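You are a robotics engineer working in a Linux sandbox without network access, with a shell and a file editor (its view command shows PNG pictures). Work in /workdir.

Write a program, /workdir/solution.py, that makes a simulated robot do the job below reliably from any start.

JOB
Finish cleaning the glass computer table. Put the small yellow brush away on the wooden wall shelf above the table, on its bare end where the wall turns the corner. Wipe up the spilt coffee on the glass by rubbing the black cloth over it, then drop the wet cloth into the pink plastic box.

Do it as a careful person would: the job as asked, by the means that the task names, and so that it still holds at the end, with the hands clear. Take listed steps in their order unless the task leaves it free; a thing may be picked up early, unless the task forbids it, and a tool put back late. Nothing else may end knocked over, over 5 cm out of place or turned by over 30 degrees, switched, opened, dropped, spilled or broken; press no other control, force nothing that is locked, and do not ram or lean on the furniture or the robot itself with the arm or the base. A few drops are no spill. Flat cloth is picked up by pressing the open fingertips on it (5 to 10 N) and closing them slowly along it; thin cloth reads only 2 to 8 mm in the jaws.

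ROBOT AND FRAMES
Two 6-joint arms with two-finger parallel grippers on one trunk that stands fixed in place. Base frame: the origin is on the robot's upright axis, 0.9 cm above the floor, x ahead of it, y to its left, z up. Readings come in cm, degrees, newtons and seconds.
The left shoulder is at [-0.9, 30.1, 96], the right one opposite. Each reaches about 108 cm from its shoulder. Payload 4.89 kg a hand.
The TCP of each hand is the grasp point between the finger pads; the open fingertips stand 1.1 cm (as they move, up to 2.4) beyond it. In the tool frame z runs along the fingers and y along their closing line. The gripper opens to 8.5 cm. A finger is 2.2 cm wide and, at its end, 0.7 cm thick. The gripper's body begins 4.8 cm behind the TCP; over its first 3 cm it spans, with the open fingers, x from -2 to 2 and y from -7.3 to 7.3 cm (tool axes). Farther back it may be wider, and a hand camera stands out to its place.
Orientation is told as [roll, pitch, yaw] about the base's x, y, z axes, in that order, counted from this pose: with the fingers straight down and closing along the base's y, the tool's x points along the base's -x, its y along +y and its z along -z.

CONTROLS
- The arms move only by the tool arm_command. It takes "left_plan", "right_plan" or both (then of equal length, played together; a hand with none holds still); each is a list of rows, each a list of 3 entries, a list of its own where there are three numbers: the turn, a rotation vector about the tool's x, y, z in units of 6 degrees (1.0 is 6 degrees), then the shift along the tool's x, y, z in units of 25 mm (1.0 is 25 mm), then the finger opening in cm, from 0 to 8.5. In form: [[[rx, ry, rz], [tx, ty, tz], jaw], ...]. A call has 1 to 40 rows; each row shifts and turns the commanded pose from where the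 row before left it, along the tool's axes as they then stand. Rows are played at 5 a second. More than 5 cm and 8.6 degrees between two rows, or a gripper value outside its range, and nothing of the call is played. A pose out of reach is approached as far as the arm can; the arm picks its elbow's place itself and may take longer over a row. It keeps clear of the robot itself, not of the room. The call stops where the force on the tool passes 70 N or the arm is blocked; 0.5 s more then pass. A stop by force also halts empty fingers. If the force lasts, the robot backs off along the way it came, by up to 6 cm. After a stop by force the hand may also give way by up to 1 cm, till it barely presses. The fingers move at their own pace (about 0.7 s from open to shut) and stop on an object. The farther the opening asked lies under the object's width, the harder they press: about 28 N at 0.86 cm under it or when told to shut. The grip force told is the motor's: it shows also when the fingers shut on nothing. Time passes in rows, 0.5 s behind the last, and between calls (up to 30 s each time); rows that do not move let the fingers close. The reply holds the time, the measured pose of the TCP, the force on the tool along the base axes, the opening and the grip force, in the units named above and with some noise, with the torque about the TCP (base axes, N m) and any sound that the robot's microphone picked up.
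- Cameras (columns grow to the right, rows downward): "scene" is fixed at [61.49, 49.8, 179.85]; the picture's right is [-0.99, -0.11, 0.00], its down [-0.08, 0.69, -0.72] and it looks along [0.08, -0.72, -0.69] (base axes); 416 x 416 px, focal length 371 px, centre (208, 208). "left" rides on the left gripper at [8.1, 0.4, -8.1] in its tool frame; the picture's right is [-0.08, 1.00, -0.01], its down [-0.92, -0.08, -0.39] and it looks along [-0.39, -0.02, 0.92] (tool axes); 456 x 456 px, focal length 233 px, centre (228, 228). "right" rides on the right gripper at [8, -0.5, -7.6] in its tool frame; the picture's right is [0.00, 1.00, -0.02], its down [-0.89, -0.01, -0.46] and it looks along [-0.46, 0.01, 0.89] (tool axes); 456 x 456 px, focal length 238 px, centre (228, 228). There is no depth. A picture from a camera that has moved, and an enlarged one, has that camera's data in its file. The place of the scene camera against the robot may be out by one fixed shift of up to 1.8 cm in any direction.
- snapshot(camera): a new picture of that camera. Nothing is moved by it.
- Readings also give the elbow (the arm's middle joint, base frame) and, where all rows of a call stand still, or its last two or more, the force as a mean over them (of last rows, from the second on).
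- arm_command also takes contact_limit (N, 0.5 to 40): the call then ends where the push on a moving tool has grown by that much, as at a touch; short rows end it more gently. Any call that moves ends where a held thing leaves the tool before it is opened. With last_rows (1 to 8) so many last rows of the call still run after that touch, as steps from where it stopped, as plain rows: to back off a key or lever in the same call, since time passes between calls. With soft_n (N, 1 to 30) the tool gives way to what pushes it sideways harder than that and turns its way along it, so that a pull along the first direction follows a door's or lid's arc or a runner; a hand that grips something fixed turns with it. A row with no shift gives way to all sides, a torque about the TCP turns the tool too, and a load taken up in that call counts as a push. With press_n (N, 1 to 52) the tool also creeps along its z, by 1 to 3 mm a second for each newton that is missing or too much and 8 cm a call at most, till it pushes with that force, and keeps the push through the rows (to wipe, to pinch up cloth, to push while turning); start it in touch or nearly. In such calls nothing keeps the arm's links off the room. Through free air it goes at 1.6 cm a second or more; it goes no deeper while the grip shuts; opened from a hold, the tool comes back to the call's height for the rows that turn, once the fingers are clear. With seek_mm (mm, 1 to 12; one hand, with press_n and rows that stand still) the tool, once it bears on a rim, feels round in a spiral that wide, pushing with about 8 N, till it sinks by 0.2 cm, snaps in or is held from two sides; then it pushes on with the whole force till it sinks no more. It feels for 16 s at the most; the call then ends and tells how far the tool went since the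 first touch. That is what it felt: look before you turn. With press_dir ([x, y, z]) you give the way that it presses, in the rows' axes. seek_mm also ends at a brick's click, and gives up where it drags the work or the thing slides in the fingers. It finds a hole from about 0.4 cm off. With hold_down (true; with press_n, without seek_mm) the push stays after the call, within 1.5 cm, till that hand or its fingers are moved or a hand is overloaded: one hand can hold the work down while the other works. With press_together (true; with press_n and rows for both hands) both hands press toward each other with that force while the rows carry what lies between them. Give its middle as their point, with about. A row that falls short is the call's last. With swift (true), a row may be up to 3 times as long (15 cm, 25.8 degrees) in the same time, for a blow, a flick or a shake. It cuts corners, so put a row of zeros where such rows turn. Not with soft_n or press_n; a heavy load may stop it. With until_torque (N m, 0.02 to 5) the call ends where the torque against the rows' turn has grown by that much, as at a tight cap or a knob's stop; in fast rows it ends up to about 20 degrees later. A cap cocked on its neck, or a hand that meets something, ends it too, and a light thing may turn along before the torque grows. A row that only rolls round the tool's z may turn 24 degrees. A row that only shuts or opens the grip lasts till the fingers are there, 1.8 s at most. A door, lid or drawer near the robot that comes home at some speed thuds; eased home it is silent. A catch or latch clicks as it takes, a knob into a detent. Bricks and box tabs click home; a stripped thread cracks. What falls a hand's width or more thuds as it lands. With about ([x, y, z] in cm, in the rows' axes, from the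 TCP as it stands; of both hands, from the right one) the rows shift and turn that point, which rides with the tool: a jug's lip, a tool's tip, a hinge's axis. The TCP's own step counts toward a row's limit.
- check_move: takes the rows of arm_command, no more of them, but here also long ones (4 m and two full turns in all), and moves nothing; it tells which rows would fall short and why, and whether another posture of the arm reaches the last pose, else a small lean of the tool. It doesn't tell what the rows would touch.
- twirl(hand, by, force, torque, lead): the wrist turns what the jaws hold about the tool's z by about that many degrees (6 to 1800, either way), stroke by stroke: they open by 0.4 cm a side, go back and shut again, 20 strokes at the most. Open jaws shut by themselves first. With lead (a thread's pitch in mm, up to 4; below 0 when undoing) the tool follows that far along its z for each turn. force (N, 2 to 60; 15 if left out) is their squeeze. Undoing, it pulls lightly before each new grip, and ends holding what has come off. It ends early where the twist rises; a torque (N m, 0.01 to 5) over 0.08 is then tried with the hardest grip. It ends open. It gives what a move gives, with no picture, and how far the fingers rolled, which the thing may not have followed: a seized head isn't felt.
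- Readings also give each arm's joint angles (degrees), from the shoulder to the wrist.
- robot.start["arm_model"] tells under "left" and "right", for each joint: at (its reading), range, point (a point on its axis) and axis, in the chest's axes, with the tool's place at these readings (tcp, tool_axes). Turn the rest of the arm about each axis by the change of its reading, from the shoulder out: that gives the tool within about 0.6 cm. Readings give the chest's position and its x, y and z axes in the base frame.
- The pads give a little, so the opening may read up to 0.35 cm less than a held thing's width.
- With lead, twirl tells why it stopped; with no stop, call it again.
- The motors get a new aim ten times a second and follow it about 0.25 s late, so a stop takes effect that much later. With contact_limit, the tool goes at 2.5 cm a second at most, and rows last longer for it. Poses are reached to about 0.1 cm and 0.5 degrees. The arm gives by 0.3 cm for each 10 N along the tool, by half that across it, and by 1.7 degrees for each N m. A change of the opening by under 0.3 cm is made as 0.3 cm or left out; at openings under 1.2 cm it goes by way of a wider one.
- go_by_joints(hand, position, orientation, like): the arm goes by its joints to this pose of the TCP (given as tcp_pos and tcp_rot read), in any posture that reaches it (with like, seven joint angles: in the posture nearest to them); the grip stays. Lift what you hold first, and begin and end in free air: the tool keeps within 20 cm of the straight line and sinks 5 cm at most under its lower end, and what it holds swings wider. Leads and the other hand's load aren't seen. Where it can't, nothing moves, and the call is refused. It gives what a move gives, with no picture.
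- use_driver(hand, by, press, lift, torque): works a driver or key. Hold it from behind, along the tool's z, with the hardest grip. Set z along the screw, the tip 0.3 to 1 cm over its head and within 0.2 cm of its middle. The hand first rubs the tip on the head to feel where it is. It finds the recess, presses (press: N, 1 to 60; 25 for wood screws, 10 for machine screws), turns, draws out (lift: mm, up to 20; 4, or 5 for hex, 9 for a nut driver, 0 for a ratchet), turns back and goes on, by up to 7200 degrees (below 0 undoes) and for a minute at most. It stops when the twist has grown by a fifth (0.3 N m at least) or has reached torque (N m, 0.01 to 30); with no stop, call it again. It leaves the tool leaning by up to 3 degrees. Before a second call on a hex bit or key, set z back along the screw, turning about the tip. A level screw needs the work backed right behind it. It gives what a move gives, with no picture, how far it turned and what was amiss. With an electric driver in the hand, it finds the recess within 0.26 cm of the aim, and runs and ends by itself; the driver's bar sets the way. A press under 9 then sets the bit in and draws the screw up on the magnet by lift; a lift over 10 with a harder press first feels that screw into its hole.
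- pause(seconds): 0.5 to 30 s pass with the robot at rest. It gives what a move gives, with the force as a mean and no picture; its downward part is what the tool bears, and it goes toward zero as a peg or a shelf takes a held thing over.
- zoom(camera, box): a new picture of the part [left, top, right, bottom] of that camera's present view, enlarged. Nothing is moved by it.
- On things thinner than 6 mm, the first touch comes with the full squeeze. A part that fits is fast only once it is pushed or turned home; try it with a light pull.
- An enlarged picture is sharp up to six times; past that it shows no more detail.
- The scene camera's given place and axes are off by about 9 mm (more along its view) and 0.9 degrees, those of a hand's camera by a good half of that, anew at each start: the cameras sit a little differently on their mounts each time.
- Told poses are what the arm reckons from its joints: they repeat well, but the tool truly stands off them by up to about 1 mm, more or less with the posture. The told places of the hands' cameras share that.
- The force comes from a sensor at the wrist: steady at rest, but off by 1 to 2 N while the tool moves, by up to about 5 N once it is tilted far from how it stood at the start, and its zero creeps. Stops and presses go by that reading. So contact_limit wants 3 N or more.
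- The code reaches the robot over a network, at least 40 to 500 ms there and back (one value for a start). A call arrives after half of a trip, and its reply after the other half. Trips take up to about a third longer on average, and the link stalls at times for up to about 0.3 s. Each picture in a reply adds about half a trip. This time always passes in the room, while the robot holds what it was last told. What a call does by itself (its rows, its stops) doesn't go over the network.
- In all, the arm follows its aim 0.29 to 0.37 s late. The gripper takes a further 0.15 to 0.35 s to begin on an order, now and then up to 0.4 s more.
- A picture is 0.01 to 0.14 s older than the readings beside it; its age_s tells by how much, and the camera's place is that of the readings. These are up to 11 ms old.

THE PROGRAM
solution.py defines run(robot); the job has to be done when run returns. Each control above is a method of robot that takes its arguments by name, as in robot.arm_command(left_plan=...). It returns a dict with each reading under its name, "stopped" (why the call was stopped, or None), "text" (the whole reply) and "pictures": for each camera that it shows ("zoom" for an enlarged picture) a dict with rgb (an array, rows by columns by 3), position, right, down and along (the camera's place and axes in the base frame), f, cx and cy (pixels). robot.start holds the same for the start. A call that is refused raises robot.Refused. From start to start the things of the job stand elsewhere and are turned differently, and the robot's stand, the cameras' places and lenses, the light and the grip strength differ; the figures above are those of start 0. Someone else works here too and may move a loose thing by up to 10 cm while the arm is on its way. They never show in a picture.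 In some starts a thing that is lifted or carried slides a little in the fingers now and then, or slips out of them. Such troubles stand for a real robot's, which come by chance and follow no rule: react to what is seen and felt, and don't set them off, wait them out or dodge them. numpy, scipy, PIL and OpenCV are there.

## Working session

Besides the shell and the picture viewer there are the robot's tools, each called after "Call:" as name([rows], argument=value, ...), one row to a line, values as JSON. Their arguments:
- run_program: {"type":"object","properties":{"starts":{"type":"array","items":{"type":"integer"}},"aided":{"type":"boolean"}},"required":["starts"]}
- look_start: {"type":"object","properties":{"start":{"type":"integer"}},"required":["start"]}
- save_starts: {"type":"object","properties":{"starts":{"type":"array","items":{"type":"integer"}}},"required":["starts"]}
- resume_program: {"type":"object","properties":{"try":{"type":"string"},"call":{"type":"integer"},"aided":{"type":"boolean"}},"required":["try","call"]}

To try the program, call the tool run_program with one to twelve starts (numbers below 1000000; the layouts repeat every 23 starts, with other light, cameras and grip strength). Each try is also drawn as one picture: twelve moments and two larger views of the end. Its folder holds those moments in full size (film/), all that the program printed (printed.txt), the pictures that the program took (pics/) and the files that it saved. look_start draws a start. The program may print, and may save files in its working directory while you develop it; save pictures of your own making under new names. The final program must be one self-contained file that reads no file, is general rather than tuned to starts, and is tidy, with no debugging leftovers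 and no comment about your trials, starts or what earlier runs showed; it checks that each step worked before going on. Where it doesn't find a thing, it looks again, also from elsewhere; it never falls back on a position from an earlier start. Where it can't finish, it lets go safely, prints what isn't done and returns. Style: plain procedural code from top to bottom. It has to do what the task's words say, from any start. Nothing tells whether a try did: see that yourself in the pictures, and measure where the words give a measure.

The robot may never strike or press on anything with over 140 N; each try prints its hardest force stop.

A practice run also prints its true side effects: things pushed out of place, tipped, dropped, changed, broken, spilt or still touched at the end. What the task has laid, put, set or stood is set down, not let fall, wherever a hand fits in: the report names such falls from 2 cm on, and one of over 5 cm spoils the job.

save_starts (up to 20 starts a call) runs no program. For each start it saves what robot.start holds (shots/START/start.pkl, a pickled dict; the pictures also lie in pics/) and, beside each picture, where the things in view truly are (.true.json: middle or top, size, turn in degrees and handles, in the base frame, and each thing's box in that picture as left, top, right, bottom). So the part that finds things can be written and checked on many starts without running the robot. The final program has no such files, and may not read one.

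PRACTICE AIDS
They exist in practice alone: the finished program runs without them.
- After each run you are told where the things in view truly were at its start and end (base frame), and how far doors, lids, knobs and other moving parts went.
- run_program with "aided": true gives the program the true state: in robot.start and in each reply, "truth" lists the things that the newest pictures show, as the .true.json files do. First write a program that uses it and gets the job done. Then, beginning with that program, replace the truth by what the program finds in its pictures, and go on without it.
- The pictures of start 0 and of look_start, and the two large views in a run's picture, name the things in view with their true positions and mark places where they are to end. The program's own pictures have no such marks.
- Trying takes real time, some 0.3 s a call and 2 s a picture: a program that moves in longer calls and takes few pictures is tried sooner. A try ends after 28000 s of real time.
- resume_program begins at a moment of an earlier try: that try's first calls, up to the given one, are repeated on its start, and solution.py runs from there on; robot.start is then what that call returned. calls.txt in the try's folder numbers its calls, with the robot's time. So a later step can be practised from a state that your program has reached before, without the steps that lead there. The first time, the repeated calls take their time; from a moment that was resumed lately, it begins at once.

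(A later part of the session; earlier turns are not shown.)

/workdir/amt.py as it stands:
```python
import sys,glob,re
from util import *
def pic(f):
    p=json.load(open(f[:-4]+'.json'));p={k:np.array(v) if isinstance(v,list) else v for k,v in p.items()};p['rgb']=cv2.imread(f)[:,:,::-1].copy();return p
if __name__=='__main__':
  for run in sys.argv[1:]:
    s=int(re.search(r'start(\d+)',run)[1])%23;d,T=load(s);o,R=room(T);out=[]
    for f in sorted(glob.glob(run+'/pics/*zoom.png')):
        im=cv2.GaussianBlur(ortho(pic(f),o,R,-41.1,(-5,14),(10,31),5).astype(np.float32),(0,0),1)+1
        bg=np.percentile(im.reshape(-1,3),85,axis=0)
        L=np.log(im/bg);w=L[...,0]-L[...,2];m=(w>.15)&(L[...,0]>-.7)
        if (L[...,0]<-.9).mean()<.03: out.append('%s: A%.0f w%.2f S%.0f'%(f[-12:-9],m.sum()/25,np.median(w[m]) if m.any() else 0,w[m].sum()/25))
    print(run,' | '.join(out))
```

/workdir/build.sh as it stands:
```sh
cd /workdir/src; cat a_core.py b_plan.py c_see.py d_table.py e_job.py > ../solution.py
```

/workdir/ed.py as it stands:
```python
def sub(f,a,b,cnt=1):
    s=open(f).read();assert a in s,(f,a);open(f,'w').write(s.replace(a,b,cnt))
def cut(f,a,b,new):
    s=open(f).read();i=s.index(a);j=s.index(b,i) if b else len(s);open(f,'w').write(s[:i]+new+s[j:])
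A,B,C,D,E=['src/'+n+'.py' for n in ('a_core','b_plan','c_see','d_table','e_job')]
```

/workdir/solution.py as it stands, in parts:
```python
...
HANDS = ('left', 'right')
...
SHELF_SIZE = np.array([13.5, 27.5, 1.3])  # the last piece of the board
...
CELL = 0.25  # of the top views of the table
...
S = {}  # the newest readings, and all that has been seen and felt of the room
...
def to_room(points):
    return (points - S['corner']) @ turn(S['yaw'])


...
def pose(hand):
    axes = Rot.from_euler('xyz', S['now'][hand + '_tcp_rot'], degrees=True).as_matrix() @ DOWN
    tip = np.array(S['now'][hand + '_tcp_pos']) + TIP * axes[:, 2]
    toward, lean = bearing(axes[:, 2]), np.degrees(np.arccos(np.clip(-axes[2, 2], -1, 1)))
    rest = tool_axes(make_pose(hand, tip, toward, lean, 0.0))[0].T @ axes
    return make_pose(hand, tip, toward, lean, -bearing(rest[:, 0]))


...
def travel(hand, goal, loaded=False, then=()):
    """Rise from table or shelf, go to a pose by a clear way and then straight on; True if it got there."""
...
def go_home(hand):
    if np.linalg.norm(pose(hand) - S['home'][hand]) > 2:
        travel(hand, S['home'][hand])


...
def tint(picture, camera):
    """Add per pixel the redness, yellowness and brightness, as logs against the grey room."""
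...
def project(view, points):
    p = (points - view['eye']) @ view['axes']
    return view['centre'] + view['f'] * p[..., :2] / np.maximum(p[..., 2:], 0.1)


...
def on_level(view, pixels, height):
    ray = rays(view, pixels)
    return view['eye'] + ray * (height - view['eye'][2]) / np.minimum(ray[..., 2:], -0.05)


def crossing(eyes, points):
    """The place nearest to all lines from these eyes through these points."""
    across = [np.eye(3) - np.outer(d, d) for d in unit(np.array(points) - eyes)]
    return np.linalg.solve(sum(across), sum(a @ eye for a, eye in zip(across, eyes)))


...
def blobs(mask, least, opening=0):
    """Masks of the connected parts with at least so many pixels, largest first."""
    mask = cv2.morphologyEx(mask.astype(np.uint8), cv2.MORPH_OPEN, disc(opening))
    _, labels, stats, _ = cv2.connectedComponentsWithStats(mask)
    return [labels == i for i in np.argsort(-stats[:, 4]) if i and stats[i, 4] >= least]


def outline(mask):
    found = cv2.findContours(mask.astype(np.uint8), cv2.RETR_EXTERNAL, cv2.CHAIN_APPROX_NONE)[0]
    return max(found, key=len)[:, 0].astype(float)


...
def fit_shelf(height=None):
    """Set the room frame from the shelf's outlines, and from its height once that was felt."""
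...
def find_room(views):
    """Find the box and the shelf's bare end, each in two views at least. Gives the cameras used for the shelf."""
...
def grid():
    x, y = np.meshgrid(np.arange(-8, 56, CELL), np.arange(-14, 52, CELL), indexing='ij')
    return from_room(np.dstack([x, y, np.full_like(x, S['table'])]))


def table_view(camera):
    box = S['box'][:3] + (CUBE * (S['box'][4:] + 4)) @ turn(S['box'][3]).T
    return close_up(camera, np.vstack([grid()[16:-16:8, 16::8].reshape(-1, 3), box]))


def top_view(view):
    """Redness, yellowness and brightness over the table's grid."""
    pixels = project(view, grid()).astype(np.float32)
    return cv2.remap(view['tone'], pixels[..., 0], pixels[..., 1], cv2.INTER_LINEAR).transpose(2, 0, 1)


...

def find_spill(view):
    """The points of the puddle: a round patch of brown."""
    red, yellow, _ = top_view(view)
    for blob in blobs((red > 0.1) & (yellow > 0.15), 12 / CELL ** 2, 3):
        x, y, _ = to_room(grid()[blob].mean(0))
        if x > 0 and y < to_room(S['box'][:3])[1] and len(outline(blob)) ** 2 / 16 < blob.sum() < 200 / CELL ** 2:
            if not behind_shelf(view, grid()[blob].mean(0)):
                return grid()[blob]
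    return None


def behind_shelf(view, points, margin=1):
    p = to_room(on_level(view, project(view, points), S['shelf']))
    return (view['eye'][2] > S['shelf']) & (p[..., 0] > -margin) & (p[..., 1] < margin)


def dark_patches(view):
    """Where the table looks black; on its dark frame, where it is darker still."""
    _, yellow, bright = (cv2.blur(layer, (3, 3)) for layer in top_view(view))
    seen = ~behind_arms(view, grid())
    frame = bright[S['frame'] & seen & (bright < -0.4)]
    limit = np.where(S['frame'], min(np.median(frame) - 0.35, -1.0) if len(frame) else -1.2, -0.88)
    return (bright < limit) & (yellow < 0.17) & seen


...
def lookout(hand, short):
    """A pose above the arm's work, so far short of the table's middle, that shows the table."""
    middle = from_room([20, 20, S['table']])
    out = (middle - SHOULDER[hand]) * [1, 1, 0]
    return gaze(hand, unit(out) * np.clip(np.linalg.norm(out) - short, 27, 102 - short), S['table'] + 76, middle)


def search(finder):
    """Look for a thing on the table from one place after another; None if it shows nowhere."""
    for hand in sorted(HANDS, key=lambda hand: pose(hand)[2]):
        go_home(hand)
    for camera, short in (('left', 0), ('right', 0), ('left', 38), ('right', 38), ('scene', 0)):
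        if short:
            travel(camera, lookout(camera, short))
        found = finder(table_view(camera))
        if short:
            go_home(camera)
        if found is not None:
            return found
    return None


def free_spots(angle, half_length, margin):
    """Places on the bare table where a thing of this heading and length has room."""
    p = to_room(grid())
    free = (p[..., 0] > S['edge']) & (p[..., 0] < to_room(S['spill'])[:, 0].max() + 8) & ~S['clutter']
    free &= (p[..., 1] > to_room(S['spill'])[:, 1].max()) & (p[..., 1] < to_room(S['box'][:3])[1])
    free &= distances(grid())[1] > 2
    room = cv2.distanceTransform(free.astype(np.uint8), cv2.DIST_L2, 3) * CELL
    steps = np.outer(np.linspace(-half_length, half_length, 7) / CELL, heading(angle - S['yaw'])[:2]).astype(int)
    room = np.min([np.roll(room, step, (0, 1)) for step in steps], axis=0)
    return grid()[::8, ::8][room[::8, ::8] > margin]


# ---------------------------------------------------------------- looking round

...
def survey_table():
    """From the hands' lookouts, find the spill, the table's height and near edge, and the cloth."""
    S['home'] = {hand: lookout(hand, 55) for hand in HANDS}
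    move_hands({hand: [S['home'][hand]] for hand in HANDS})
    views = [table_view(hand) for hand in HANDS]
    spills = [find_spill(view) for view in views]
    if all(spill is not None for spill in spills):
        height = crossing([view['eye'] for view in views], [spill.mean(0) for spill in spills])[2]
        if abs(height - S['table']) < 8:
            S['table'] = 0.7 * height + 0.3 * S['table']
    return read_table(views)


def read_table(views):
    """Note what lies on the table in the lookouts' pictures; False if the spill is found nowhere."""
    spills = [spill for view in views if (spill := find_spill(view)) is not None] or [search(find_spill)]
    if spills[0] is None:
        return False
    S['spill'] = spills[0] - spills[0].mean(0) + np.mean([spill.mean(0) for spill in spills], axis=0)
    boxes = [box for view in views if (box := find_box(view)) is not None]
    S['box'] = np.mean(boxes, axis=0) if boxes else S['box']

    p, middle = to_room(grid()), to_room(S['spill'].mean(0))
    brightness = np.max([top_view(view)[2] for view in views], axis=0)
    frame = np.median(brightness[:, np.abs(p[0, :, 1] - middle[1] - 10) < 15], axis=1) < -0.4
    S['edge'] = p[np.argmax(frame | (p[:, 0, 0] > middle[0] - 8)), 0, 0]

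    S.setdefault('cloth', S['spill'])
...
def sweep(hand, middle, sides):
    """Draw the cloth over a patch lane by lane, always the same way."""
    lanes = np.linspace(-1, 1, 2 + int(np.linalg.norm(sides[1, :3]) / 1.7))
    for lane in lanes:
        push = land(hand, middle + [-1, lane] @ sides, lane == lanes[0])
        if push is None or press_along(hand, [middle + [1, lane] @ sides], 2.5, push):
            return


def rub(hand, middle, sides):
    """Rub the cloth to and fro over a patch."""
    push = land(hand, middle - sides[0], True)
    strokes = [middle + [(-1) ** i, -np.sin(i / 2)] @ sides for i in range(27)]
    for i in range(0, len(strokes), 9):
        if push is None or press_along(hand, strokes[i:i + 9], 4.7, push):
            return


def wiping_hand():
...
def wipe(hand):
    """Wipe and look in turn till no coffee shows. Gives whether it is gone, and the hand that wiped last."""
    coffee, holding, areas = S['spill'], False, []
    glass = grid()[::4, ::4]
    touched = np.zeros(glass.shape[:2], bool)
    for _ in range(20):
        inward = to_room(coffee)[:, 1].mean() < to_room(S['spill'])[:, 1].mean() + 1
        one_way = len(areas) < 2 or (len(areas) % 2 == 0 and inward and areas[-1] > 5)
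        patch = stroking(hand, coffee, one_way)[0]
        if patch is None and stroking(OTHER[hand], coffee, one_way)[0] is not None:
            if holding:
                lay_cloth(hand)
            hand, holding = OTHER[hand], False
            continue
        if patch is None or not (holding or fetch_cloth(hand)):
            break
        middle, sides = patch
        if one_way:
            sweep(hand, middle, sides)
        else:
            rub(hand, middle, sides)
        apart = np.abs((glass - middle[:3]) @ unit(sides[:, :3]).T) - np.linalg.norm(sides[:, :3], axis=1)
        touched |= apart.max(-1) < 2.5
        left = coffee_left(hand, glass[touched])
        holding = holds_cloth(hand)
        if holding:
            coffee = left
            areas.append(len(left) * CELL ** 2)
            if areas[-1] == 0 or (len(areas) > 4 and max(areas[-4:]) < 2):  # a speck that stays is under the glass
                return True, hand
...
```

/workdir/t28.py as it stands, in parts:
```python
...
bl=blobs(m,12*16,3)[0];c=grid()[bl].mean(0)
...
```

```bash
cd /workdir && cat >> t28.py <<'EOF'
out=[]
for t in (75.4,75.6,75.8,76.0):
    for z in (116.6,116.8,117.0):
        S['table']=t;fit_shelf(z);out.append(int(to_room(find_spill(v).mean(0))[0]))
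print('spill x',out)
EOF
python3 t28.py | tail -1
cat > fix4.py <<'EOF'
from ed import *
cut(D,"def find_spill","def dark_patches",'''def find_spill(view):
    """The points of the puddle: a round patch of brown that shows whole."""
    red, yellow, _ = top_view(view)
    for blob in blobs((red > 0.1) & (yellow > 0.15), 12 / CELL ** 2, 3):
        middle = grid()[blob].mean(0)
        x, y, _ = to_room(middle)
        placed = x > 0 and y < to_room(S['box'][:3])[1] and not behind_shelf(view, middle)
        whole = blob[1:-1, 1:-1].sum() == blob.sum()
        if placed and whole and len(outline(blob)) ** 2 / 16 < blob.sum() < 200 / CELL ** 2:
            return grid()[blob]
    return None


def behind_shelf(view, points, margin=2):
    """Which of the points the board's top or edges hide in a view."""
    p = np.array([to_room(on_level(view, project(view, points), S['shelf'] - depth)) for depth in (0, SHELF_SIZE[2])])
    return (view['eye'][2] > S['shelf']) & np.any((p[..., 0] > -margin) & (p[..., 1] < margin), axis=0)


''')
cut(D,"def search(finder)","def free_spots",'''def search(finder):
    """Look for a thing on the table from one place after another; None if it shows nowhere."""
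    for hand in sorted(HANDS, key=lambda hand: pose(hand)[2]):
        go_home(hand)
    for camera, short in (('left', 0), ('right', 0), ('left', 38), ('right', 38), ('scene', 0)):
        if short:
            travel(camera, lookout(camera, short))
        found = finder(table_view(camera))
        if short:
            go_home(camera)
        if found is not None:
            return found
    return None


def confirm_spill(view, sightings):
    """The points of the spill if this view shows it where an earlier one did; else the sighting is kept."""
    spill = find_spill(view)
    if spill is not None:
        for earlier in sightings:
            shift = spill.mean(0) - earlier.mean(0)
            if np.linalg.norm(shift) < 8:
                return earlier + shift / 2
        sightings.append(spill)
    return None


''')
cut(E,"    if all(spill is not None for spill in spills):","    boxes = [box",'''    middles = [spill.mean(0) for spill in spills if spill is not None]
    if len(middles) == 2 and np.linalg.norm(middles[0] - middles[1]) < 8:
        S['table'] = 0.7 * crossing([view['eye'] for view in views], middles)[2] + 0.3 * S['table']
    return read_table(views)


def read_table(views):
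    """Note what lies on the table in the lookouts' pictures; False if the spill is not found for sure."""
    sightings = []
    spill = search(lambda view: confirm_spill(view, sightings))
    if spill is None and len(sightings) != 1:
        return False
    S['spill'] = sightings[0] if spill is None else spill
''')
sub(E,'''always the same way."""''','''always the same way; True if all lanes were wiped."""''')
sub(E,'''2.5, push):
            return
''','''2.5, push):
            return False
    return True
''')
sub(E,'''to and fro over a patch."""''','''to and fro over a patch; True if all strokes were made."""''')
sub(E,'''4.7, push):
            return
''','''4.7, push):
            return False
    return True
''')
sub(E,"    coffee, holding, areas = S['spill'], False, []\n","    coffee, holding, wiped, areas = S['spill'], False, False, []\n")
sub(E,'''        if one_way:
            sweep(hand, middle, sides)
        else:
            rub(hand, middle, sides)
''','''        wiped |= sweep(hand, middle, sides) if one_way else rub(hand, middle, sides)
''')
sub(E,"        if holding:\n            coffee = left\n","        if holding and (wiped or len(left)):\n            coffee = left\n")
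EOF
python3 fix4.py && sh build.sh && awk 'length>120{print FNR": "length}' solution.py; python3 t28.py | tail -1
cat > t29.py <<'EOF'
# replay the first survey and the later table reading on all saved tries
import glob,sys,re
from amt import pic
import numpy as np
exec(open('solution.py').read())
res=[]
for d in sorted(glob.glob('runs/01[46]_start*/pics/')+glob.glob('runs/02*_start*/pics/')):
    S.clear();S['grey']={};F=sorted(glob.glob(d+'*.png'));cam=lambda f:f.split('_')[-1][:-4]
    V={c:tint(pic(d+'000_%s.png'%c),c) for c in('left','right','scene')}
    Z=[i for i,f in enumerate(F) if cam(f)=='zoom']
    find_room([tint(pic(f),cam(f)) for f in F[Z[0]-3:Z[0]-1]]+[V['scene']])
    for i in Z[:2]:
        v=tint(pic(F[i]),cam(F[i-1]));sp=find_spill(v)
        if sp is None: print('none',F[i]);continue
        r,y,b=top_view(v);bl=[x for x in blobs((r>.1)&(y>.15),192,3) if x.sum()==len(sp)][0]
        res.append([*to_room(sp.mean(0))[:2],len(sp)/16,len(outline(bl))**2/bl.sum(),np.median(r[bl]),np.median(y[bl])])
np.set_printoptions(precision=2,suppress=True);print(len(res));print(np.percentile(res,[0,50,100],axis=0))
EOF
python3 t29.py
```

```text
spill x [18, 18, 18, 18, 18, 18, 18, 18, 50, 18, 18, 18]
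spill x [18, 18, 18, 18, 18, 18, 18, 18, 18, 18, 18, 18]
68
[[16.68  5.59 64.19  9.84  0.19  0.35]
 [19.37  8.2  71.41 10.05  0.35  0.47]
 [23.29  9.64 85.38 10.34  0.51  0.76]]
```

```bash
cd /workdir && python3 - <<'EOF'
from ed import *
sub(D,"len(outline(blob)) ** 2 / 16 <","len(outline(blob)) ** 2 / 14 <")
EOF
sh build.sh && python3 mock.py 3 2>&1 | cut -c1-60 | tail -3
```

```text
3 t198 cpu10 gap2.5@185[42. 42. 83.]box_cloth/drop_cloth/set
```

Call:
run_program(starts=[177,230,232,234,235,237,240,244,246,247,250,251])

```text
start 177: the program ran to its end; ended at 421 s after 153 calls; force stops 0; side effects: none; picture: runs/021_start177/film.png
truly, at the start (base frame, cm): small yellow brush middle [59.6, -3.9, 76.2], turned -105.0 degrees; wooden wall shelf top [65.9, -47.4, 116.7], turned 173.0 degrees; black cleaning cloth middle [77.8, -12.2, 75.7], its own corners [[85.3, -5.6, 75.9], [70.8, -5.1, 75.7], [69.9, -18.4, 75.9], [83.0, -20.6, 75.7]], 100% lying open; pink plastic box middle [101.3, 3.6, 81.5], turned -97.0 degrees
truly, at the end (base frame, cm): small yellow brush middle [65.8, -44.6, 117.3], turned -113.0 degrees; wooden wall shelf top [65.9, -47.4, 116.7], turned 173.0 degrees; black cleaning cloth middle [100.0, 4.8, 76.9], its own corners [[103.8, 2.2, 76.1], [97.2, 6.4, 76.1], [95.9, -0.4, 76.1], [105.8, 4.0, 76.7]], 34% lying open; pink plastic box middle [101.3, 3.6, 81.5], turned -97.0 degrees; orange bristles middle [62.1, -51.4, 117.5], turned to -0.1 degrees (shut 0.0, open 75.0); orange bristles middle [62.1, -51.4, 117.3], turned to 0.1 degrees (shut 0.0, open 75.0); orange bristles middle [62.3, -51.7, 117.6], turned to -0.3 degrees (shut 0.0, open 75.0); orange bristles middle [62.8, -51.9, 117.7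], turned to -0.4 degrees (shut 0.0, open 75.0); orange bristles middle [63.3, -52.0, 117.6], turned to -0.3 degrees (shut 0.0, open 75.0)
truly, parts that move: orange bristles turns from 0 (shut) to 75 (open) degrees: -0.3 at the start, -0.3 to -0.3 on the way, -0.3 at the end; orange bristles turns from 0 (shut) to 75 (open) degrees: -0.1 at the start, -0.1 to -0.1 on the way, -0.1 at the end; orange bristles turns from 0 (shut) to 75 (open) degrees: -0.4 at the start, -0.4 to -0.4 on the way, -0.4 at the end; orange bristles turns from 0 (shut) to 75 (open) degrees: -0.3 at the start, -0.3 to -0.3 on the way, -0.3 at the end; orange bristles turns from 0 (shut) to 75 (open) degrees: -0.1 at the start, -0.1 to -0.1 on the way, -0.1 at the end; right mouse button turns from 0 (shut) to 2 (open) degrees: -0 at the start, -0 to -0 on the way, -0 at the end; left mouse button turns from 0 (shut) to 2 (open) degrees: -0 at the start, -0 to -0 on the way, -0 at the end; orange bristles turns from 0 (shut) to 75 (open) degrees: -0.3 at the start, -0.3 to -0.3 on the way, -0.3 at the end

start 230: the program ran to its end; ended at 353 s after 138 calls; force stops 0; side effects: none; picture: runs/021_start230/film.png
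truly, at the start (base frame, cm): small yellow brush middle [65.7, 4.8, 74.7], turned 152.0 degrees; wooden wall shelf top [65.7, -44.1, 115.2], turned 173.0 degrees; black cleaning cloth middle [77.5, -8.9, 74.1], its own corners [[84.9, -2.2, 74.3], [70.4, -1.8, 74.2], [69.6, -15.0, 74.3], [82.7, -17.2, 74.1]], 100% lying open; pink plastic box middle [100.0, 7.5, 79.7], turned -97.0 degrees
truly, at the end (base frame, cm): small yellow brush middle [65.0, -40.3, 115.8], turned 128.0 degrees; wooden wall shelf top [65.7, -44.1, 115.2], turned 173.0 degrees; black cleaning cloth middle [98.5, 7.1, 75.4], its own corners [[101.0, 7.1, 74.5], [95.0, 8.0, 74.5], [97.0, 4.9, 74.5], [102.6, 6.2, 74.5]], 19% lying open; pink plastic box middle [100.0, 7.5, 79.7], turned -97.0 degrees; orange bristles middle [59.8, -34.5, 116.0], turned to -0.3 degrees (shut 0.0, open 75.0); orange bristles middle [59.6, -34.8, 115.9], turned to -0.1 degrees (shut 0.0, open 75.0); orange bristles middle [60.1, -34.1, 116.1], turned to -0.4 degrees (shut 0.0, open 75.0); orange bristles middle [60.6, -33.9, 116.1], turned to -0.4 degrees (shut 0.0, open 75.0)
truly, parts that move: orange bristles turns from 0 (shut) to 75 (open) degrees: -0.4 at the start, -0.4 to -0.4 on the way, -0.4 at the end; orange bristles turns from 0 (shut) to 75 (open) degrees: -0.3 at the start, -0.3 to -0.3 on the way, -0.3 at the end; orange bristles turns from 0 (shut) to 75 (open) degrees: -0.3 at the start, -0.3 to -0.3 on the way, -0.3 at the end; orange bristles turns from 0 (shut) to 75 (open) degrees: -0.1 at the start, -0.1 to -0.1 on the way, -0.1 at the end; orange bristles turns from 0 (shut) to 75 (open) degrees: -0.1 at the start, -0.1 to -0.1 on the way, -0.1 at the end; right mouse button turns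 from 0 (shut) to 2 (open) degrees: -0 at the start, -0 to -0 on the way, -0 at the end; left mouse button turns from 0 (shut) to 2 (open) degrees: -0 at the start, -0 to -0 on the way, -0 at the end; orange bristles turns from 0 (shut) to 75 (open) degrees: -0.2 at the start, -0.2 to -0.2 on the way, -0.2 at the end

start 232: the program ran to its end; ended at 394 s after 150 calls; force stops 0; side effects: none; picture: runs/021_start232/film.png
truly, at the start (base frame, cm): small yellow brush middle [69.6, 2.0, 75.4], turned -72.0 degrees; wooden wall shelf top [78.6, -40.2, 115.9], turned -177.0 degrees; black cleaning cloth middle [84.4, -3.5, 74.9], its own corners [[90.7, 4.3, 75.0], [76.3, 2.3, 74.9], [77.6, -10.9, 75.1], [91.0, -10.9, 74.9]], 100% lying open; pink plastic box middle [103.9, 16.4, 80.4], turned -87.0 degrees
truly, at the end (base frame, cm): small yellow brush middle [77.2, -36.0, 116.5], turned -43.0 degrees; wooden wall shelf top [78.6, -40.2, 115.9], turned -177.0 degrees; black cleaning cloth middle [102.1, 16.4, 76.2], its own corners [[106.8, 20.0, 75.5], [98.5, 13.3, 75.4], [98.3, 15.5, 75.3], [105.2, 13.9, 75.3]], 31% lying open; pink plastic box middle [103.9, 16.4, 80.4], turned -87.0 degrees
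truly, parts that move: orange bristles turns from 0 (shut) to 75 (open) degrees: -0.4 at the start, -0.4 to -0.4 on the way, -0.4 at the end; orange bristles turns from 0 (shut) to 75 (open) degrees: -0.3 at the start, -0.3 to -0.3 on the way, -0.3 at the end; orange bristles turns from 0 (shut) to 75 (open) degrees: -0.3 at the start, -0.3 to -0.3 on the way, -0.3 at the end; orange bristles turns from 0 (shut) to 75 (open) degrees: -0.1 at the start, -0.1 to -0.1 on the way, -0.1 at the end; right mouse button turns from 0 (shut) to 2 (open) degrees: -0 at the start, -0 to -0 on the way, -0 at the end; left mouse button turns from 0 (shut) to 2 (open) degrees: -0 at the start, -0 to -0 on the way, -0 at the end; orange bristles turns from 0 (shut) to 75 (open) degrees: -0.1 at the start, -0.1 to -0.1 on the way, -0.1 at the end; mouse scroll wheel turns from 0 (shut) to 360 (open) degrees: 0 at the start, 0 to 0 on the way, 0 at the end

start 234: the program ran to its end; ended at 294 s after 132 calls; force stops 0; side effects: none; picture: runs/021_start234/film.png
truly, at the start (base frame, cm): small yellow brush middle [87.6, 15.5, 74.7], turned 5.0 degrees; wooden wall shelf top [77.5, -30.6, 115.2], turned -174.0 degrees; black cleaning cloth middle [81.0, 6.4, 74.1], its own corners [[86.8, 14.6, 74.3], [72.6, 11.7, 74.1], [74.7, -1.4, 74.3], [88.0, -0.6, 74.1]], 100% lying open; pink plastic box middle [100.3, 27.3, 79.9], turned -84.0 degrees
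truly, at the end (base frame, cm): small yellow brush middle [77.3, -33.0, 115.8], turned -55.0 degrees; wooden wall shelf top [77.5, -30.6, 115.2], turned -174.0 degrees; black cleaning cloth middle [100.1, 27.2, 75.3], its own corners [[102.7, 24.5, 74.5], [96.3, 24.5, 74.6], [97.5, 24.9, 74.5], [104.9, 25.3, 75.2]], 30% lying open; pink plastic box middle [100.3, 27.3, 79.9], turned -84.0 degrees
truly, parts that move: orange bristles turns from 0 (shut) to 75 (open) degrees: -0.3 at the start, -0.3 to -0.3 on the way, -0.3 at the end; right mouse button turns from 0 (shut) to 2 (open) degrees: -0 at the start, -0 to -0 on the way, -0 at the end; left mouse button turns from 0 (shut) to 2 (open) degrees: -0 at the start, -0 to -0 on the way, -0 at the end; number pad enter key slides from 0 (shut) to 2 (open) mm: -0 at the start, -0 to -0 on the way, -0 at the end; number pad plus key slides from 0 (shut) to 2 (open) mm: -0 at the start, -0 to -0 on the way, -0 at the end; number pad point key slides from 0 (shut) to 2 (open) mm: -0 at the start, -0 to -0 on the way, -0 at the end; number pad three key slides from 0 (shut) to 2 (open) mm: -0 at the start, -0 to -0 on the way, -0 at the end; number pad minus key slides from 0 (shut) to 2 (open) mm: -0 at the start, -0 to -0 on the way, -0 at the end

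start 235: the program ran to its end; ended at 367 s after 126 calls; force stops 0; side effects: none; picture: runs/021_start235/film.png
truly, at the start (base frame, cm): small yellow brush middle [57.8, -51.2, 75.9], turned -93.0 degrees; wooden wall shelf top [17.5, -84.3, 116.4], turned 128.0 degrees; black cleaning cloth middle [50.7, -67.7, 75.3], its own corners [[60.7, -68.3, 75.5], [50.8, -57.7, 75.4], [40.8, -66.5, 75.5], [48.6, -77.4, 75.3]], 100% lying open; pink plastic box middle [78.2, -72.1, 80.8], turned -142.0 degrees
truly, at the end (base frame, cm): small yellow brush middle [18.0, -82.1, 117.0], turned -96.0 degrees; wooden wall shelf top [17.5, -84.3, 116.4], turned 128.0 degrees; black cleaning cloth middle [78.2, -69.9, 77.1], its own corners [[74.8, -73.0, 75.7], [79.7, -66.0, 75.7], [74.9, -66.7, 75.7], [79.5, -71.2, 76.1]], 26% lying open; pink plastic box middle [78.2, -72.1, 80.8], turned -142.0 degrees
truly, parts that move: orange bristles turns from 0 (shut) to 75 (open) degrees: -0.3 at the start, -0.3 to -0.3 on the way, -0.3 at the end; orange bristles turns from 0 (shut) to 75 (open) degrees: -0.4 at the start, -0.4 to -0.4 on the way, -0.4 at the end; orange bristles turns from 0 (shut) to 75 (open) degrees: -0.3 at the start, -0.3 to -0.3 on the way, -0.3 at the end; orange bristles turns from 0 (shut) to 75 (open) degrees: -0.1 at the start, -0.2 to -0.1 on the way, -0.2 at the end; right mouse button turns from 0 (shut) to 2 (open) degrees: -0 at the start, -0 to -0 on the way, -0 at the end; left mouse button turns from 0 (shut) to 2 (open) degrees: -0 at the start, -0 to -0 on the way, -0 at the end; orange bristles turns from 0 (shut) to 75 (open) degrees: -0.1 at the start, -0.1 to -0.1 on the way, -0.1 at the end; number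 pad enter key slides from 0 (shut) to 2 (open) mm: -0 at the start, -0 to -0 on the way, -0 at the end

start 237: the program ran to its end; ended at 421 s after 164 calls; force stops 0; side effects: none; picture: runs/021_start237/film.png
truly, at the start (base frame, cm): small yellow brush middle [79.9, 3.9, 76.0], turned 57.0 degrees; wooden wall shelf top [71.2, -49.0, 116.5], turned 174.0 degrees; black cleaning cloth middle [82.4, -13.5, 75.4], its own corners [[89.7, -6.7, 75.6], [75.2, -6.5, 75.4], [74.6, -19.8, 75.6], [87.8, -21.8, 75.4]], 100% lying open; pink plastic box middle [104.6, 3.3, 80.7], turned -96.0 degrees
truly, at the end (base frame, cm): small yellow brush middle [70.1, -44.4, 117.1], turned -52.0 degrees; wooden wall shelf top [71.2, -49.0, 116.5], turned 174.0 degrees; black cleaning cloth middle [102.1, 3.4, 76.4], its own corners [[103.2, 0.3, 75.8], [96.7, 2.6, 76.3], [96.5, 2.5, 75.8], [104.3, 3.4, 75.8]], 23% lying open; pink plastic box middle [104.6, 3.3, 80.7], turned -96.0 degrees; orange bristles middle [74.1, -51.0, 117.1], turned to -0.1 degrees (shut 0.0, open 75.0); orange bristles middle [74.2, -51.0, 116.9], turned to 0.1 degrees (shut 0.0, open 75.0); orange bristles middle [74.5, -50.9, 117.3], turned to -0.3 degrees (shut 0.0, open 75.0); orange bristles middle [74.9, -50.7, 117.4], turned to -0.4 degrees (shut 0.0, open 75.0)
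truly, parts that move: orange bristles turns from 0 (shut) to 75 (open) degrees: -0.3 at the start, -0.3 to -0.3 on the way, -0.3 at the end; orange bristles turns from 0 (shut) to 75 (open) degrees: -0.1 at the start, -0.1 to -0.1 on the way, -0.1 at the end; orange bristles turns from 0 (shut) to 75 (open) degrees: -0.4 at the start, -0.4 to -0.4 on the way, -0.4 at the end; orange bristles turns from 0 (shut) to 75 (open) degrees: -0.3 at the start, -0.3 to -0.3 on the way, -0.3 at the end; right mouse button turns from 0 (shut) to 2 (open) degrees: -0 at the start, -0 to -0 on the way, -0 at the end; left mouse button turns from 0 (shut) to 2 (open) degrees: -0 at the start, -0 to -0 on the way, -0 at the end; number pad enter key slides from 0 (shut) to 2 (open) mm: -0 at the start, -0 to -0 on the way, -0 at the end; orange bristles turns from 0 (shut) to 75 (open) degrees: -0.1 at the start, -0.1 to -0.1 on the way, -0.1 at the end

start 240: the program ran to its end; ended at 411 s after 147 calls; force stops 0; side effects: none; picture: runs/021_start240/film.png
truly, at the start (base frame, cm): small yellow brush middle [79.6, 14.0, 76.5], turned 19.0 degrees; wooden wall shelf top [77.2, -37.9, 117.0], turned -179.0 degrees; black cleaning cloth middle [83.9, -1.3, 76.0], its own corners [[90.4, 6.3, 76.2], [75.9, 4.7, 76.0], [76.9, -8.6, 76.2], [90.3, -8.9, 76.0]], 100% lying open; pink plastic box middle [104.9, 17.8, 81.8], turned -89.0 degrees
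truly, at the end (base frame, cm): small yellow brush middle [76.9, -36.2, 117.6], turned -74.0 degrees; wooden wall shelf top [77.2, -37.9, 117.0], turned -179.0 degrees; black cleaning cloth middle [103.0, 18.3, 77.2], its own corners [[103.8, 15.6, 76.4], [98.2, 17.7, 76.4], [98.5, 17.5, 76.4], [106.1, 17.6, 76.4]], 21% lying open; pink plastic box middle [104.9, 17.8, 81.8], turned -89.0 degrees; orange bristles middle [78.2, -43.8, 117.8], turned to -0.1 degrees (shut 0.0, open 75.0); orange bristles middle [78.2, -43.8, 117.5], turned to 0.1 degrees (shut 0.0, open 75.0); orange bristles middle [78.5, -43.9, 117.9], turned to -0.3 degrees (shut 0.0, open 75.0); orange bristles middle [79.0, -43.8, 118.0], turned to -0.4 degrees (shut 0.0, open 75.0)
truly, parts that move: orange bristles turns from 0 (shut) to 75 (open) degrees: -0.3 at the start, -0.3 to -0.3 on the way, -0.3 at the end; orange bristles turns from 0 (shut) to 75 (open) degrees: -0.4 at the start, -0.4 to -0.4 on the way, -0.4 at the end; orange bristles turns from 0 (shut) to 75 (open) degrees: -0.3 at the start, -0.3 to -0.3 on the way, -0.3 at the end; orange bristles turns from 0 (shut) to 75 (open) degrees: -0.1 at the start, -0.1 to -0.1 on the way, -0.1 at the end; right mouse button turns from 0 (shut) to 2 (open) degrees: -0 at the start, -0 to -0 on the way, -0 at the end; left mouse button turns from 0 (shut) to 2 (open) degrees: -0 at the start, -0 to -0 on the way, -0 at the end; number pad enter key slides from 0 (shut) to 2 (open) mm: -0 at the start, -0 to -0 on the way, -0 at the end; number pad point key slides from 0 (shut) to 2 (open) mm: -0 at the start, -0 to -0 on the way, -0 at the end

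start 244: the program ran to its end; ended at 884 s after 321 calls; force stops 0; side effects: none; picture: runs/021_start244/film.png
truly, at the start (base frame, cm): small yellow brush middle [67.0, 1.3, 75.5], turned -81.0 degrees; wooden wall shelf top [70.3, -51.6, 116.0], turned 176.0 degrees; black cleaning cloth middle [80.4, -15.9, 74.9], its own corners [[87.6, -8.9, 75.1], [73.0, -9.1, 75.0], [72.8, -22.4, 75.1], [86.1, -24.0, 74.9]], 100% lying open; pink plastic box middle [102.1, 1.5, 80.0], turned -94.0 degrees
truly, at the end (base frame, cm): small yellow brush middle [67.6, -48.4, 116.6], turned -150.0 degrees; wooden wall shelf top [70.3, -51.6, 116.0], turned 176.0 degrees; black cleaning cloth middle [101.2, 0.9, 76.3], its own corners [[102.5, 1.3, 75.3], [95.4, 0.8, 75.3], [100.0, -3.0, 75.6], [106.2, 2.1, 75.5]], 29% lying open; pink plastic box middle [102.1, 1.5, 80.0], turned -94.0 degrees
truly, parts that move: orange bristles turns from 0 (shut) to 75 (open) degrees: -0.4 at the start, -0.4 to -0.4 on the way, -0.4 at the end; orange bristles turns from 0 (shut) to 75 (open) degrees: -0.3 at the start, -0.3 to -0.3 on the way, -0.3 at the end; orange bristles turns from 0 (shut) to 75 (open) degrees: -0.3 at the start, -0.3 to -0.3 on the way, -0.3 at the end; orange bristles turns from 0 (shut) to 75 (open) degrees: -0.1 at the start, -0.1 to -0.1 on the way, -0.1 at the end; orange bristles turns from 0 (shut) to 75 (open) degrees: -0.1 at the start, -0.1 to -0.1 on the way, -0.1 at the end; right mouse button turns from 0 (shut) to 2 (open) degrees: -0 at the start, -0 to -0 on the way, -0 at the end; left mouse button turns from 0 (shut) to 2 (open) degrees: -0 at the start, -0 to -0 on the way, -0 at the end; orange bristles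 turns from 0 (shut) to 75 (open) degrees: -0.2 at the start, -0.2 to -0.2 on the way, -0.2 at the end
Not done: coffee may be left on the glass.

start 246: the program ran to its end; ended at 307 s after 132 calls; force stops 0; side effects: none; picture: runs/021_start246/film.png
truly, at the start (base frame, cm): small yellow brush middle [59.6, -3.9, 76.2], turned -105.0 degrees; wooden wall shelf top [65.9, -47.4, 116.7], turned 173.0 degrees; black cleaning cloth middle [77.8, -12.2, 75.7], its own corners [[85.3, -5.6, 75.9], [70.8, -5.1, 75.7], [69.9, -18.4, 75.9], [83.0, -20.6, 75.7]], 100% lying open; pink plastic box middle [101.3, 3.6, 81.5], turned -97.0 degrees
truly, at the end (base frame, cm): small yellow brush middle [64.8, -45.0, 117.3], turned -98.0 degrees; wooden wall shelf top [65.9, -47.4, 116.7], turned 173.0 degrees; black cleaning cloth middle [100.3, 4.8, 77.0], its own corners [[103.6, 4.3, 76.1], [95.5, 5.9, 76.2], [96.7, 4.5, 76.1], [105.3, 4.7, 76.1]], 23% lying open; pink plastic box middle [101.3, 3.6, 81.5], turned -97.0 degrees; orange bristles middle [62.9, -52.5, 117.4], turned to -0.1 degrees (shut 0.0, open 75.0); orange bristles middle [63.0, -52.5, 117.2], turned to 0.1 degrees (shut 0.0, open 75.0); orange bristles middle [63.2, -52.7, 117.6], turned to -0.3 degrees (shut 0.0, open 75.0); orange bristles middle [63.7, -52.9, 117.7], turned to -0.4 degrees (shut 0.0, open 75.0); orange bristles middle [64.2, -52.8, 117.6], turned to -0.3 degrees (shut 0.0, open 75.0)
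truly, parts that move: orange bristles turns from 0 (shut) to 75 (open) degrees: -0.3 at the start, -0.3 to -0.3 on the way, -0.3 at the end; orange bristles turns from 0 (shut) to 75 (open) degrees: -0.4 at the start, -0.4 to -0.3 on the way, -0.3 at the end; orange bristles turns from 0 (shut) to 75 (open) degrees: -0.3 at the start, -0.3 to -0.3 on the way, -0.3 at the end; orange bristles turns from 0 (shut) to 75 (open) degrees: -0.1 at the start, -0.1 to -0.1 on the way, -0.1 at the end; orange bristles turns from 0 (shut) to 75 (open) degrees: -0.1 at the start, -0.1 to -0.1 on the way, -0.1 at the end; right mouse button turns from 0 (shut) to 2 (open) degrees: -0 at the start, -0 to -0 on the way, -0 at the end; left mouse button turns from 0 (shut) to 2 (open) degrees: -0 at the start, -0 to -0 on the way, -0 at the end; orange bristles turns from 0 (shut) to 75 (open) degrees: -0.1 at the start, -0.1 to -0.1 on the way, -0.1 at the end

start 247: the program ran to its end; ended at 399 s after 156 calls; force stops 0; side effects: none; picture: runs/021_start247/film.png
truly, at the start (base frame, cm): small yellow brush middle [70.6, 13.4, 76.4], turned -67.0 degrees; wooden wall shelf top [81.2, -27.4, 116.8], turned -176.0 degrees; black cleaning cloth middle [86.3, 9.4, 75.8], its own corners [[92.4, 17.3, 76.0], [78.1, 15.1, 75.8], [79.7, 1.9, 76.0], [93.0, 2.1, 75.8]], 100% lying open; pink plastic box middle [105.5, 29.6, 81.0], turned -86.0 degrees
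truly, at the end (base frame, cm): small yellow brush middle [75.2, -22.3, 117.5], turned -43.0 degrees; wooden wall shelf top [81.2, -27.4, 116.8], turned -176.0 degrees; black cleaning cloth middle [105.2, 30.0, 77.1], its own corners [[107.8, 29.5, 76.2], [101.5, 27.0, 76.2], [101.2, 28.7, 76.2], [109.0, 27.8, 76.3]], 26% lying open; pink plastic box middle [105.5, 29.6, 81.0], turned -86.0 degrees; orange bristles middle [80.2, -28.2, 117.5], turned to -0.1 degrees (shut 0.0, open 75.0); orange bristles middle [80.2, -28.1, 117.3], turned to 0.1 degrees (shut 0.0, open 75.0); orange bristles middle [80.5, -28.1, 117.7], turned to -0.3 degrees (shut 0.0, open 75.0); orange bristles middle [80.9, -27.8, 117.8], turned to -0.4 degrees (shut 0.0, open 75.0)
truly, parts that move: orange bristles turns from 0 (shut) to 75 (open) degrees: -0.4 at the start, -0.4 to -0.4 on the way, -0.4 at the end; orange bristles turns from 0 (shut) to 75 (open) degrees: -0.3 at the start, -0.3 to -0.3 on the way, -0.3 at the end; orange bristles turns from 0 (shut) to 75 (open) degrees: -0.3 at the start, -0.3 to -0.3 on the way, -0.3 at the end; orange bristles turns from 0 (shut) to 75 (open) degrees: -0.1 at the start, -0.1 to -0.1 on the way, -0.1 at the end; orange bristles turns from 0 (shut) to 75 (open) degrees: -0.1 at the start, -0.1 to -0.1 on the way, -0.1 at the end; left mouse button turns from 0 (shut) to 2 (open) degrees: -0 at the start, -0 to -0 on the way, -0 at the end; right mouse button turns from 0 (shut) to 2 (open) degrees: -0 at the start, -0 to -0 on the way, -0 at the end; orange bristles turns from 0 (shut) to 75 (open) degrees: -0.2 at the start, -0.2 to -0.2 on the way, -0.2 at the end

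start 250: the program ran to its end; ended at 415 s after 150 calls; force stops 0; side effects: none; picture: runs/021_start250/film.png
truly, at the start (base frame, cm): small yellow brush middle [75.1, 13.4, 76.5], turned -57.0 degrees; wooden wall shelf top [71.0, -38.4, 117.0], turned -178.0 degrees; black cleaning cloth middle [77.3, -1.8, 75.9], its own corners [[83.7, 5.9, 76.1], [69.3, 4.2, 75.9], [70.4, -9.1, 76.1], [83.8, -9.3, 75.9]], 100% lying open; pink plastic box middle [97.1, 17.8, 81.3], turned -88.0 degrees
truly, at the end (base frame, cm): small yellow brush middle [68.9, -36.4, 117.6], turned 107.0 degrees; wooden wall shelf top [71.0, -38.4, 117.0], turned -178.0 degrees; black cleaning cloth middle [95.2, 17.8, 77.2], its own corners [[97.8, 15.6, 76.4], [93.1, 16.0, 76.3], [94.3, 16.6, 76.3], [98.8, 19.7, 76.3]], 23% lying open; pink plastic box middle [97.1, 17.8, 81.3], turned -88.0 degrees; orange bristles middle [66.0, -29.3, 117.7], turned to -0.1 degrees (shut 0.0, open 75.0); orange bristles middle [66.0, -29.3, 117.5], turned to 0.1 degrees (shut 0.0, open 75.0); orange bristles middle [66.3, -29.1, 117.8], turned to -0.3 degrees (shut 0.0, open 75.0); orange bristles middle [66.7, -28.9, 117.9], turned to -0.4 degrees (shut 0.0, open 75.0)
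truly, parts that move: orange bristles turns from 0 (shut) to 75 (open) degrees: -0.4 at the start, -0.4 to -0.4 on the way, -0.4 at the end; orange bristles turns from 0 (shut) to 75 (open) degrees: -0.3 at the start, -0.3 to -0.3 on the way, -0.3 at the end; orange bristles turns from 0 (shut) to 75 (open) degrees: -0.3 at the start, -0.3 to -0.3 on the way, -0.3 at the end; orange bristles turns from 0 (shut) to 75 (open) degrees: -0.1 at the start, -0.1 to -0.1 on the way, -0.1 at the end; right mouse button turns from 0 (shut) to 2 (open) degrees: -0 at the start, -0 to -0 on the way, -0 at the end; left mouse button turns from 0 (shut) to 2 (open) degrees: -0 at the start, -0 to -0 on the way, -0 at the end; number pad enter key slides from 0 (shut) to 2 (open) mm: -0 at the start, -0 to -0 on the way, -0 at the end; number pad point key slides from 0 (shut) to 2 (open) mm: -0 at the start, -0 to -0 on the way, -0 at the end

start 251: the program ran to its end; ended at 385 s after 150 calls; force stops 0; side effects: none; picture: runs/021_start251/film.png
truly, at the start (base frame, cm): small yellow brush middle [81.7, 7.7, 75.5], turned 27.0 degrees; wooden wall shelf top [69.8, -40.8, 115.9], turned 178.0 degrees; black cleaning cloth middle [78.6, -4.8, 74.9], its own corners [[85.5, 2.5, 75.1], [71.0, 1.7, 74.9], [71.2, -11.5, 75.1], [84.5, -12.6, 74.9]], 100% lying open; pink plastic box middle [99.7, 13.4, 79.9], turned -92.0 degrees
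truly, at the end (base frame, cm): small yellow brush middle [68.9, -39.0, 116.6], turned -77.0 degrees; wooden wall shelf top [69.8, -40.8, 115.9], turned 178.0 degrees; black cleaning cloth middle [99.0, 14.1, 76.0], its own corners [[102.2, 17.0, 75.3], [93.2, 13.7, 76.1], [94.5, 14.2, 75.3], [101.4, 13.2, 75.3]], 28% lying open; pink plastic box middle [99.7, 13.4, 79.9], turned -92.0 degrees
truly, parts that move: orange bristles turns from 0 (shut) to 75 (open) degrees: -0.3 at the start, -0.3 to -0.3 on the way, -0.3 at the end; orange bristles turns from 0 (shut) to 75 (open) degrees: -0.4 at the start, -0.4 to -0.4 on the way, -0.4 at the end; orange bristles turns from 0 (shut) to 75 (open) degrees: -0.3 at the start, -0.3 to -0.3 on the way, -0.3 at the end; orange bristles turns from 0 (shut) to 75 (open) degrees: -0.1 at the start, -0.1 to -0.1 on the way, -0.1 at the end; right mouse button turns from 0 (shut) to 2 (open) degrees: -0 at the start, -0 to -0 on the way, -0 at the end; left mouse button turns from 0 (shut) to 2 (open) degrees: -0 at the start, -0 to -0 on the way, -0 at the end; number pad enter key slides from 0 (shut) to 2 (open) mm: -0 at the start, -0 to -0 on the way, -0 at the end; number pad point key slides from 0 (shut) to 2 (open) mm: -0 at the start, -0 to -0 on the way, -0 at the end
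```

```bash
cd /workdir && ls && cat fin.py && rm -f pics/m.png; python3 fin.py 021; ls runs | tail -30
```

```text
amt.py
build.sh
e1.py
e2.py
e3.py
e4.py
e5.py
e6.py
e7.py
e8.py
ed.py
fin.py
fix3.py
fix4.py
lib0.py
m1.txt
m2.txt
mk.sh
mock.py
mont.py
pics
runs
shots
solution.py
src
src_013
src_015
src_020
start0
t0.py
t1.py
t10.py
t11.py
t12.py
t13.py
t14.py
t15.py
t16.py
t17.py
t18.py
t19.py
t2.py
t20.py
t21.py
t22.py
t23.py
t24.py
t25.py
t26.py
t27.py
t28.py
t29.py
t3.py
t4.py
t5.py
t6.py
t7.py
t8.py
t9.py
tidy1.py
tidy2.py
util.py
# last look at the wiped glass of each try of a run
import sys,glob,re,json,cv2,numpy as np,util
ims=[]
for d in sorted(glob.glob('runs/%s_start*'%sys.argv[1])):
    Z=sorted(glob.glob(d+'/pics/*zoom.png'));F=sorted(glob.glob(d+'/pics/*.png'))
    cam=lambda f:f.split('_')[-1][:-4]
    ok=[f for f in Z if F.index(f)+2<len(F) and cam(F[F.index(f)+1])==cam(F[F.index(f)+2])!=cam(F[F.index(f)-1]) and cam(F[F.index(f)-1])!='scene']
    if not ok: continue
    im=cv2.resize(cv2.imread(ok[-1]),(300,300),interpolation=cv2.INTER_AREA);im=(255*(im/255.)**.7).astype('uint8')
    cv2.putText(im,d[9:],(3,14),0,.45,(0,255,255));ims.append(im)
cv2.imwrite('pics/m.png',util.grid(ims,4))
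016_start170
016_start171
016_start172
017_start168
018_start168
019_start165
020_start168
020_start170
020_start173
020_start174
020_start175
020_start176
020_start177
020_start178
020_start179
020_start180
020_start181
020_start183
021_start177
021_start230
021_start232
021_start234
021_start235
021_start237
021_start240
021_start244
021_start246
021_start247
021_start250
021_start251
```

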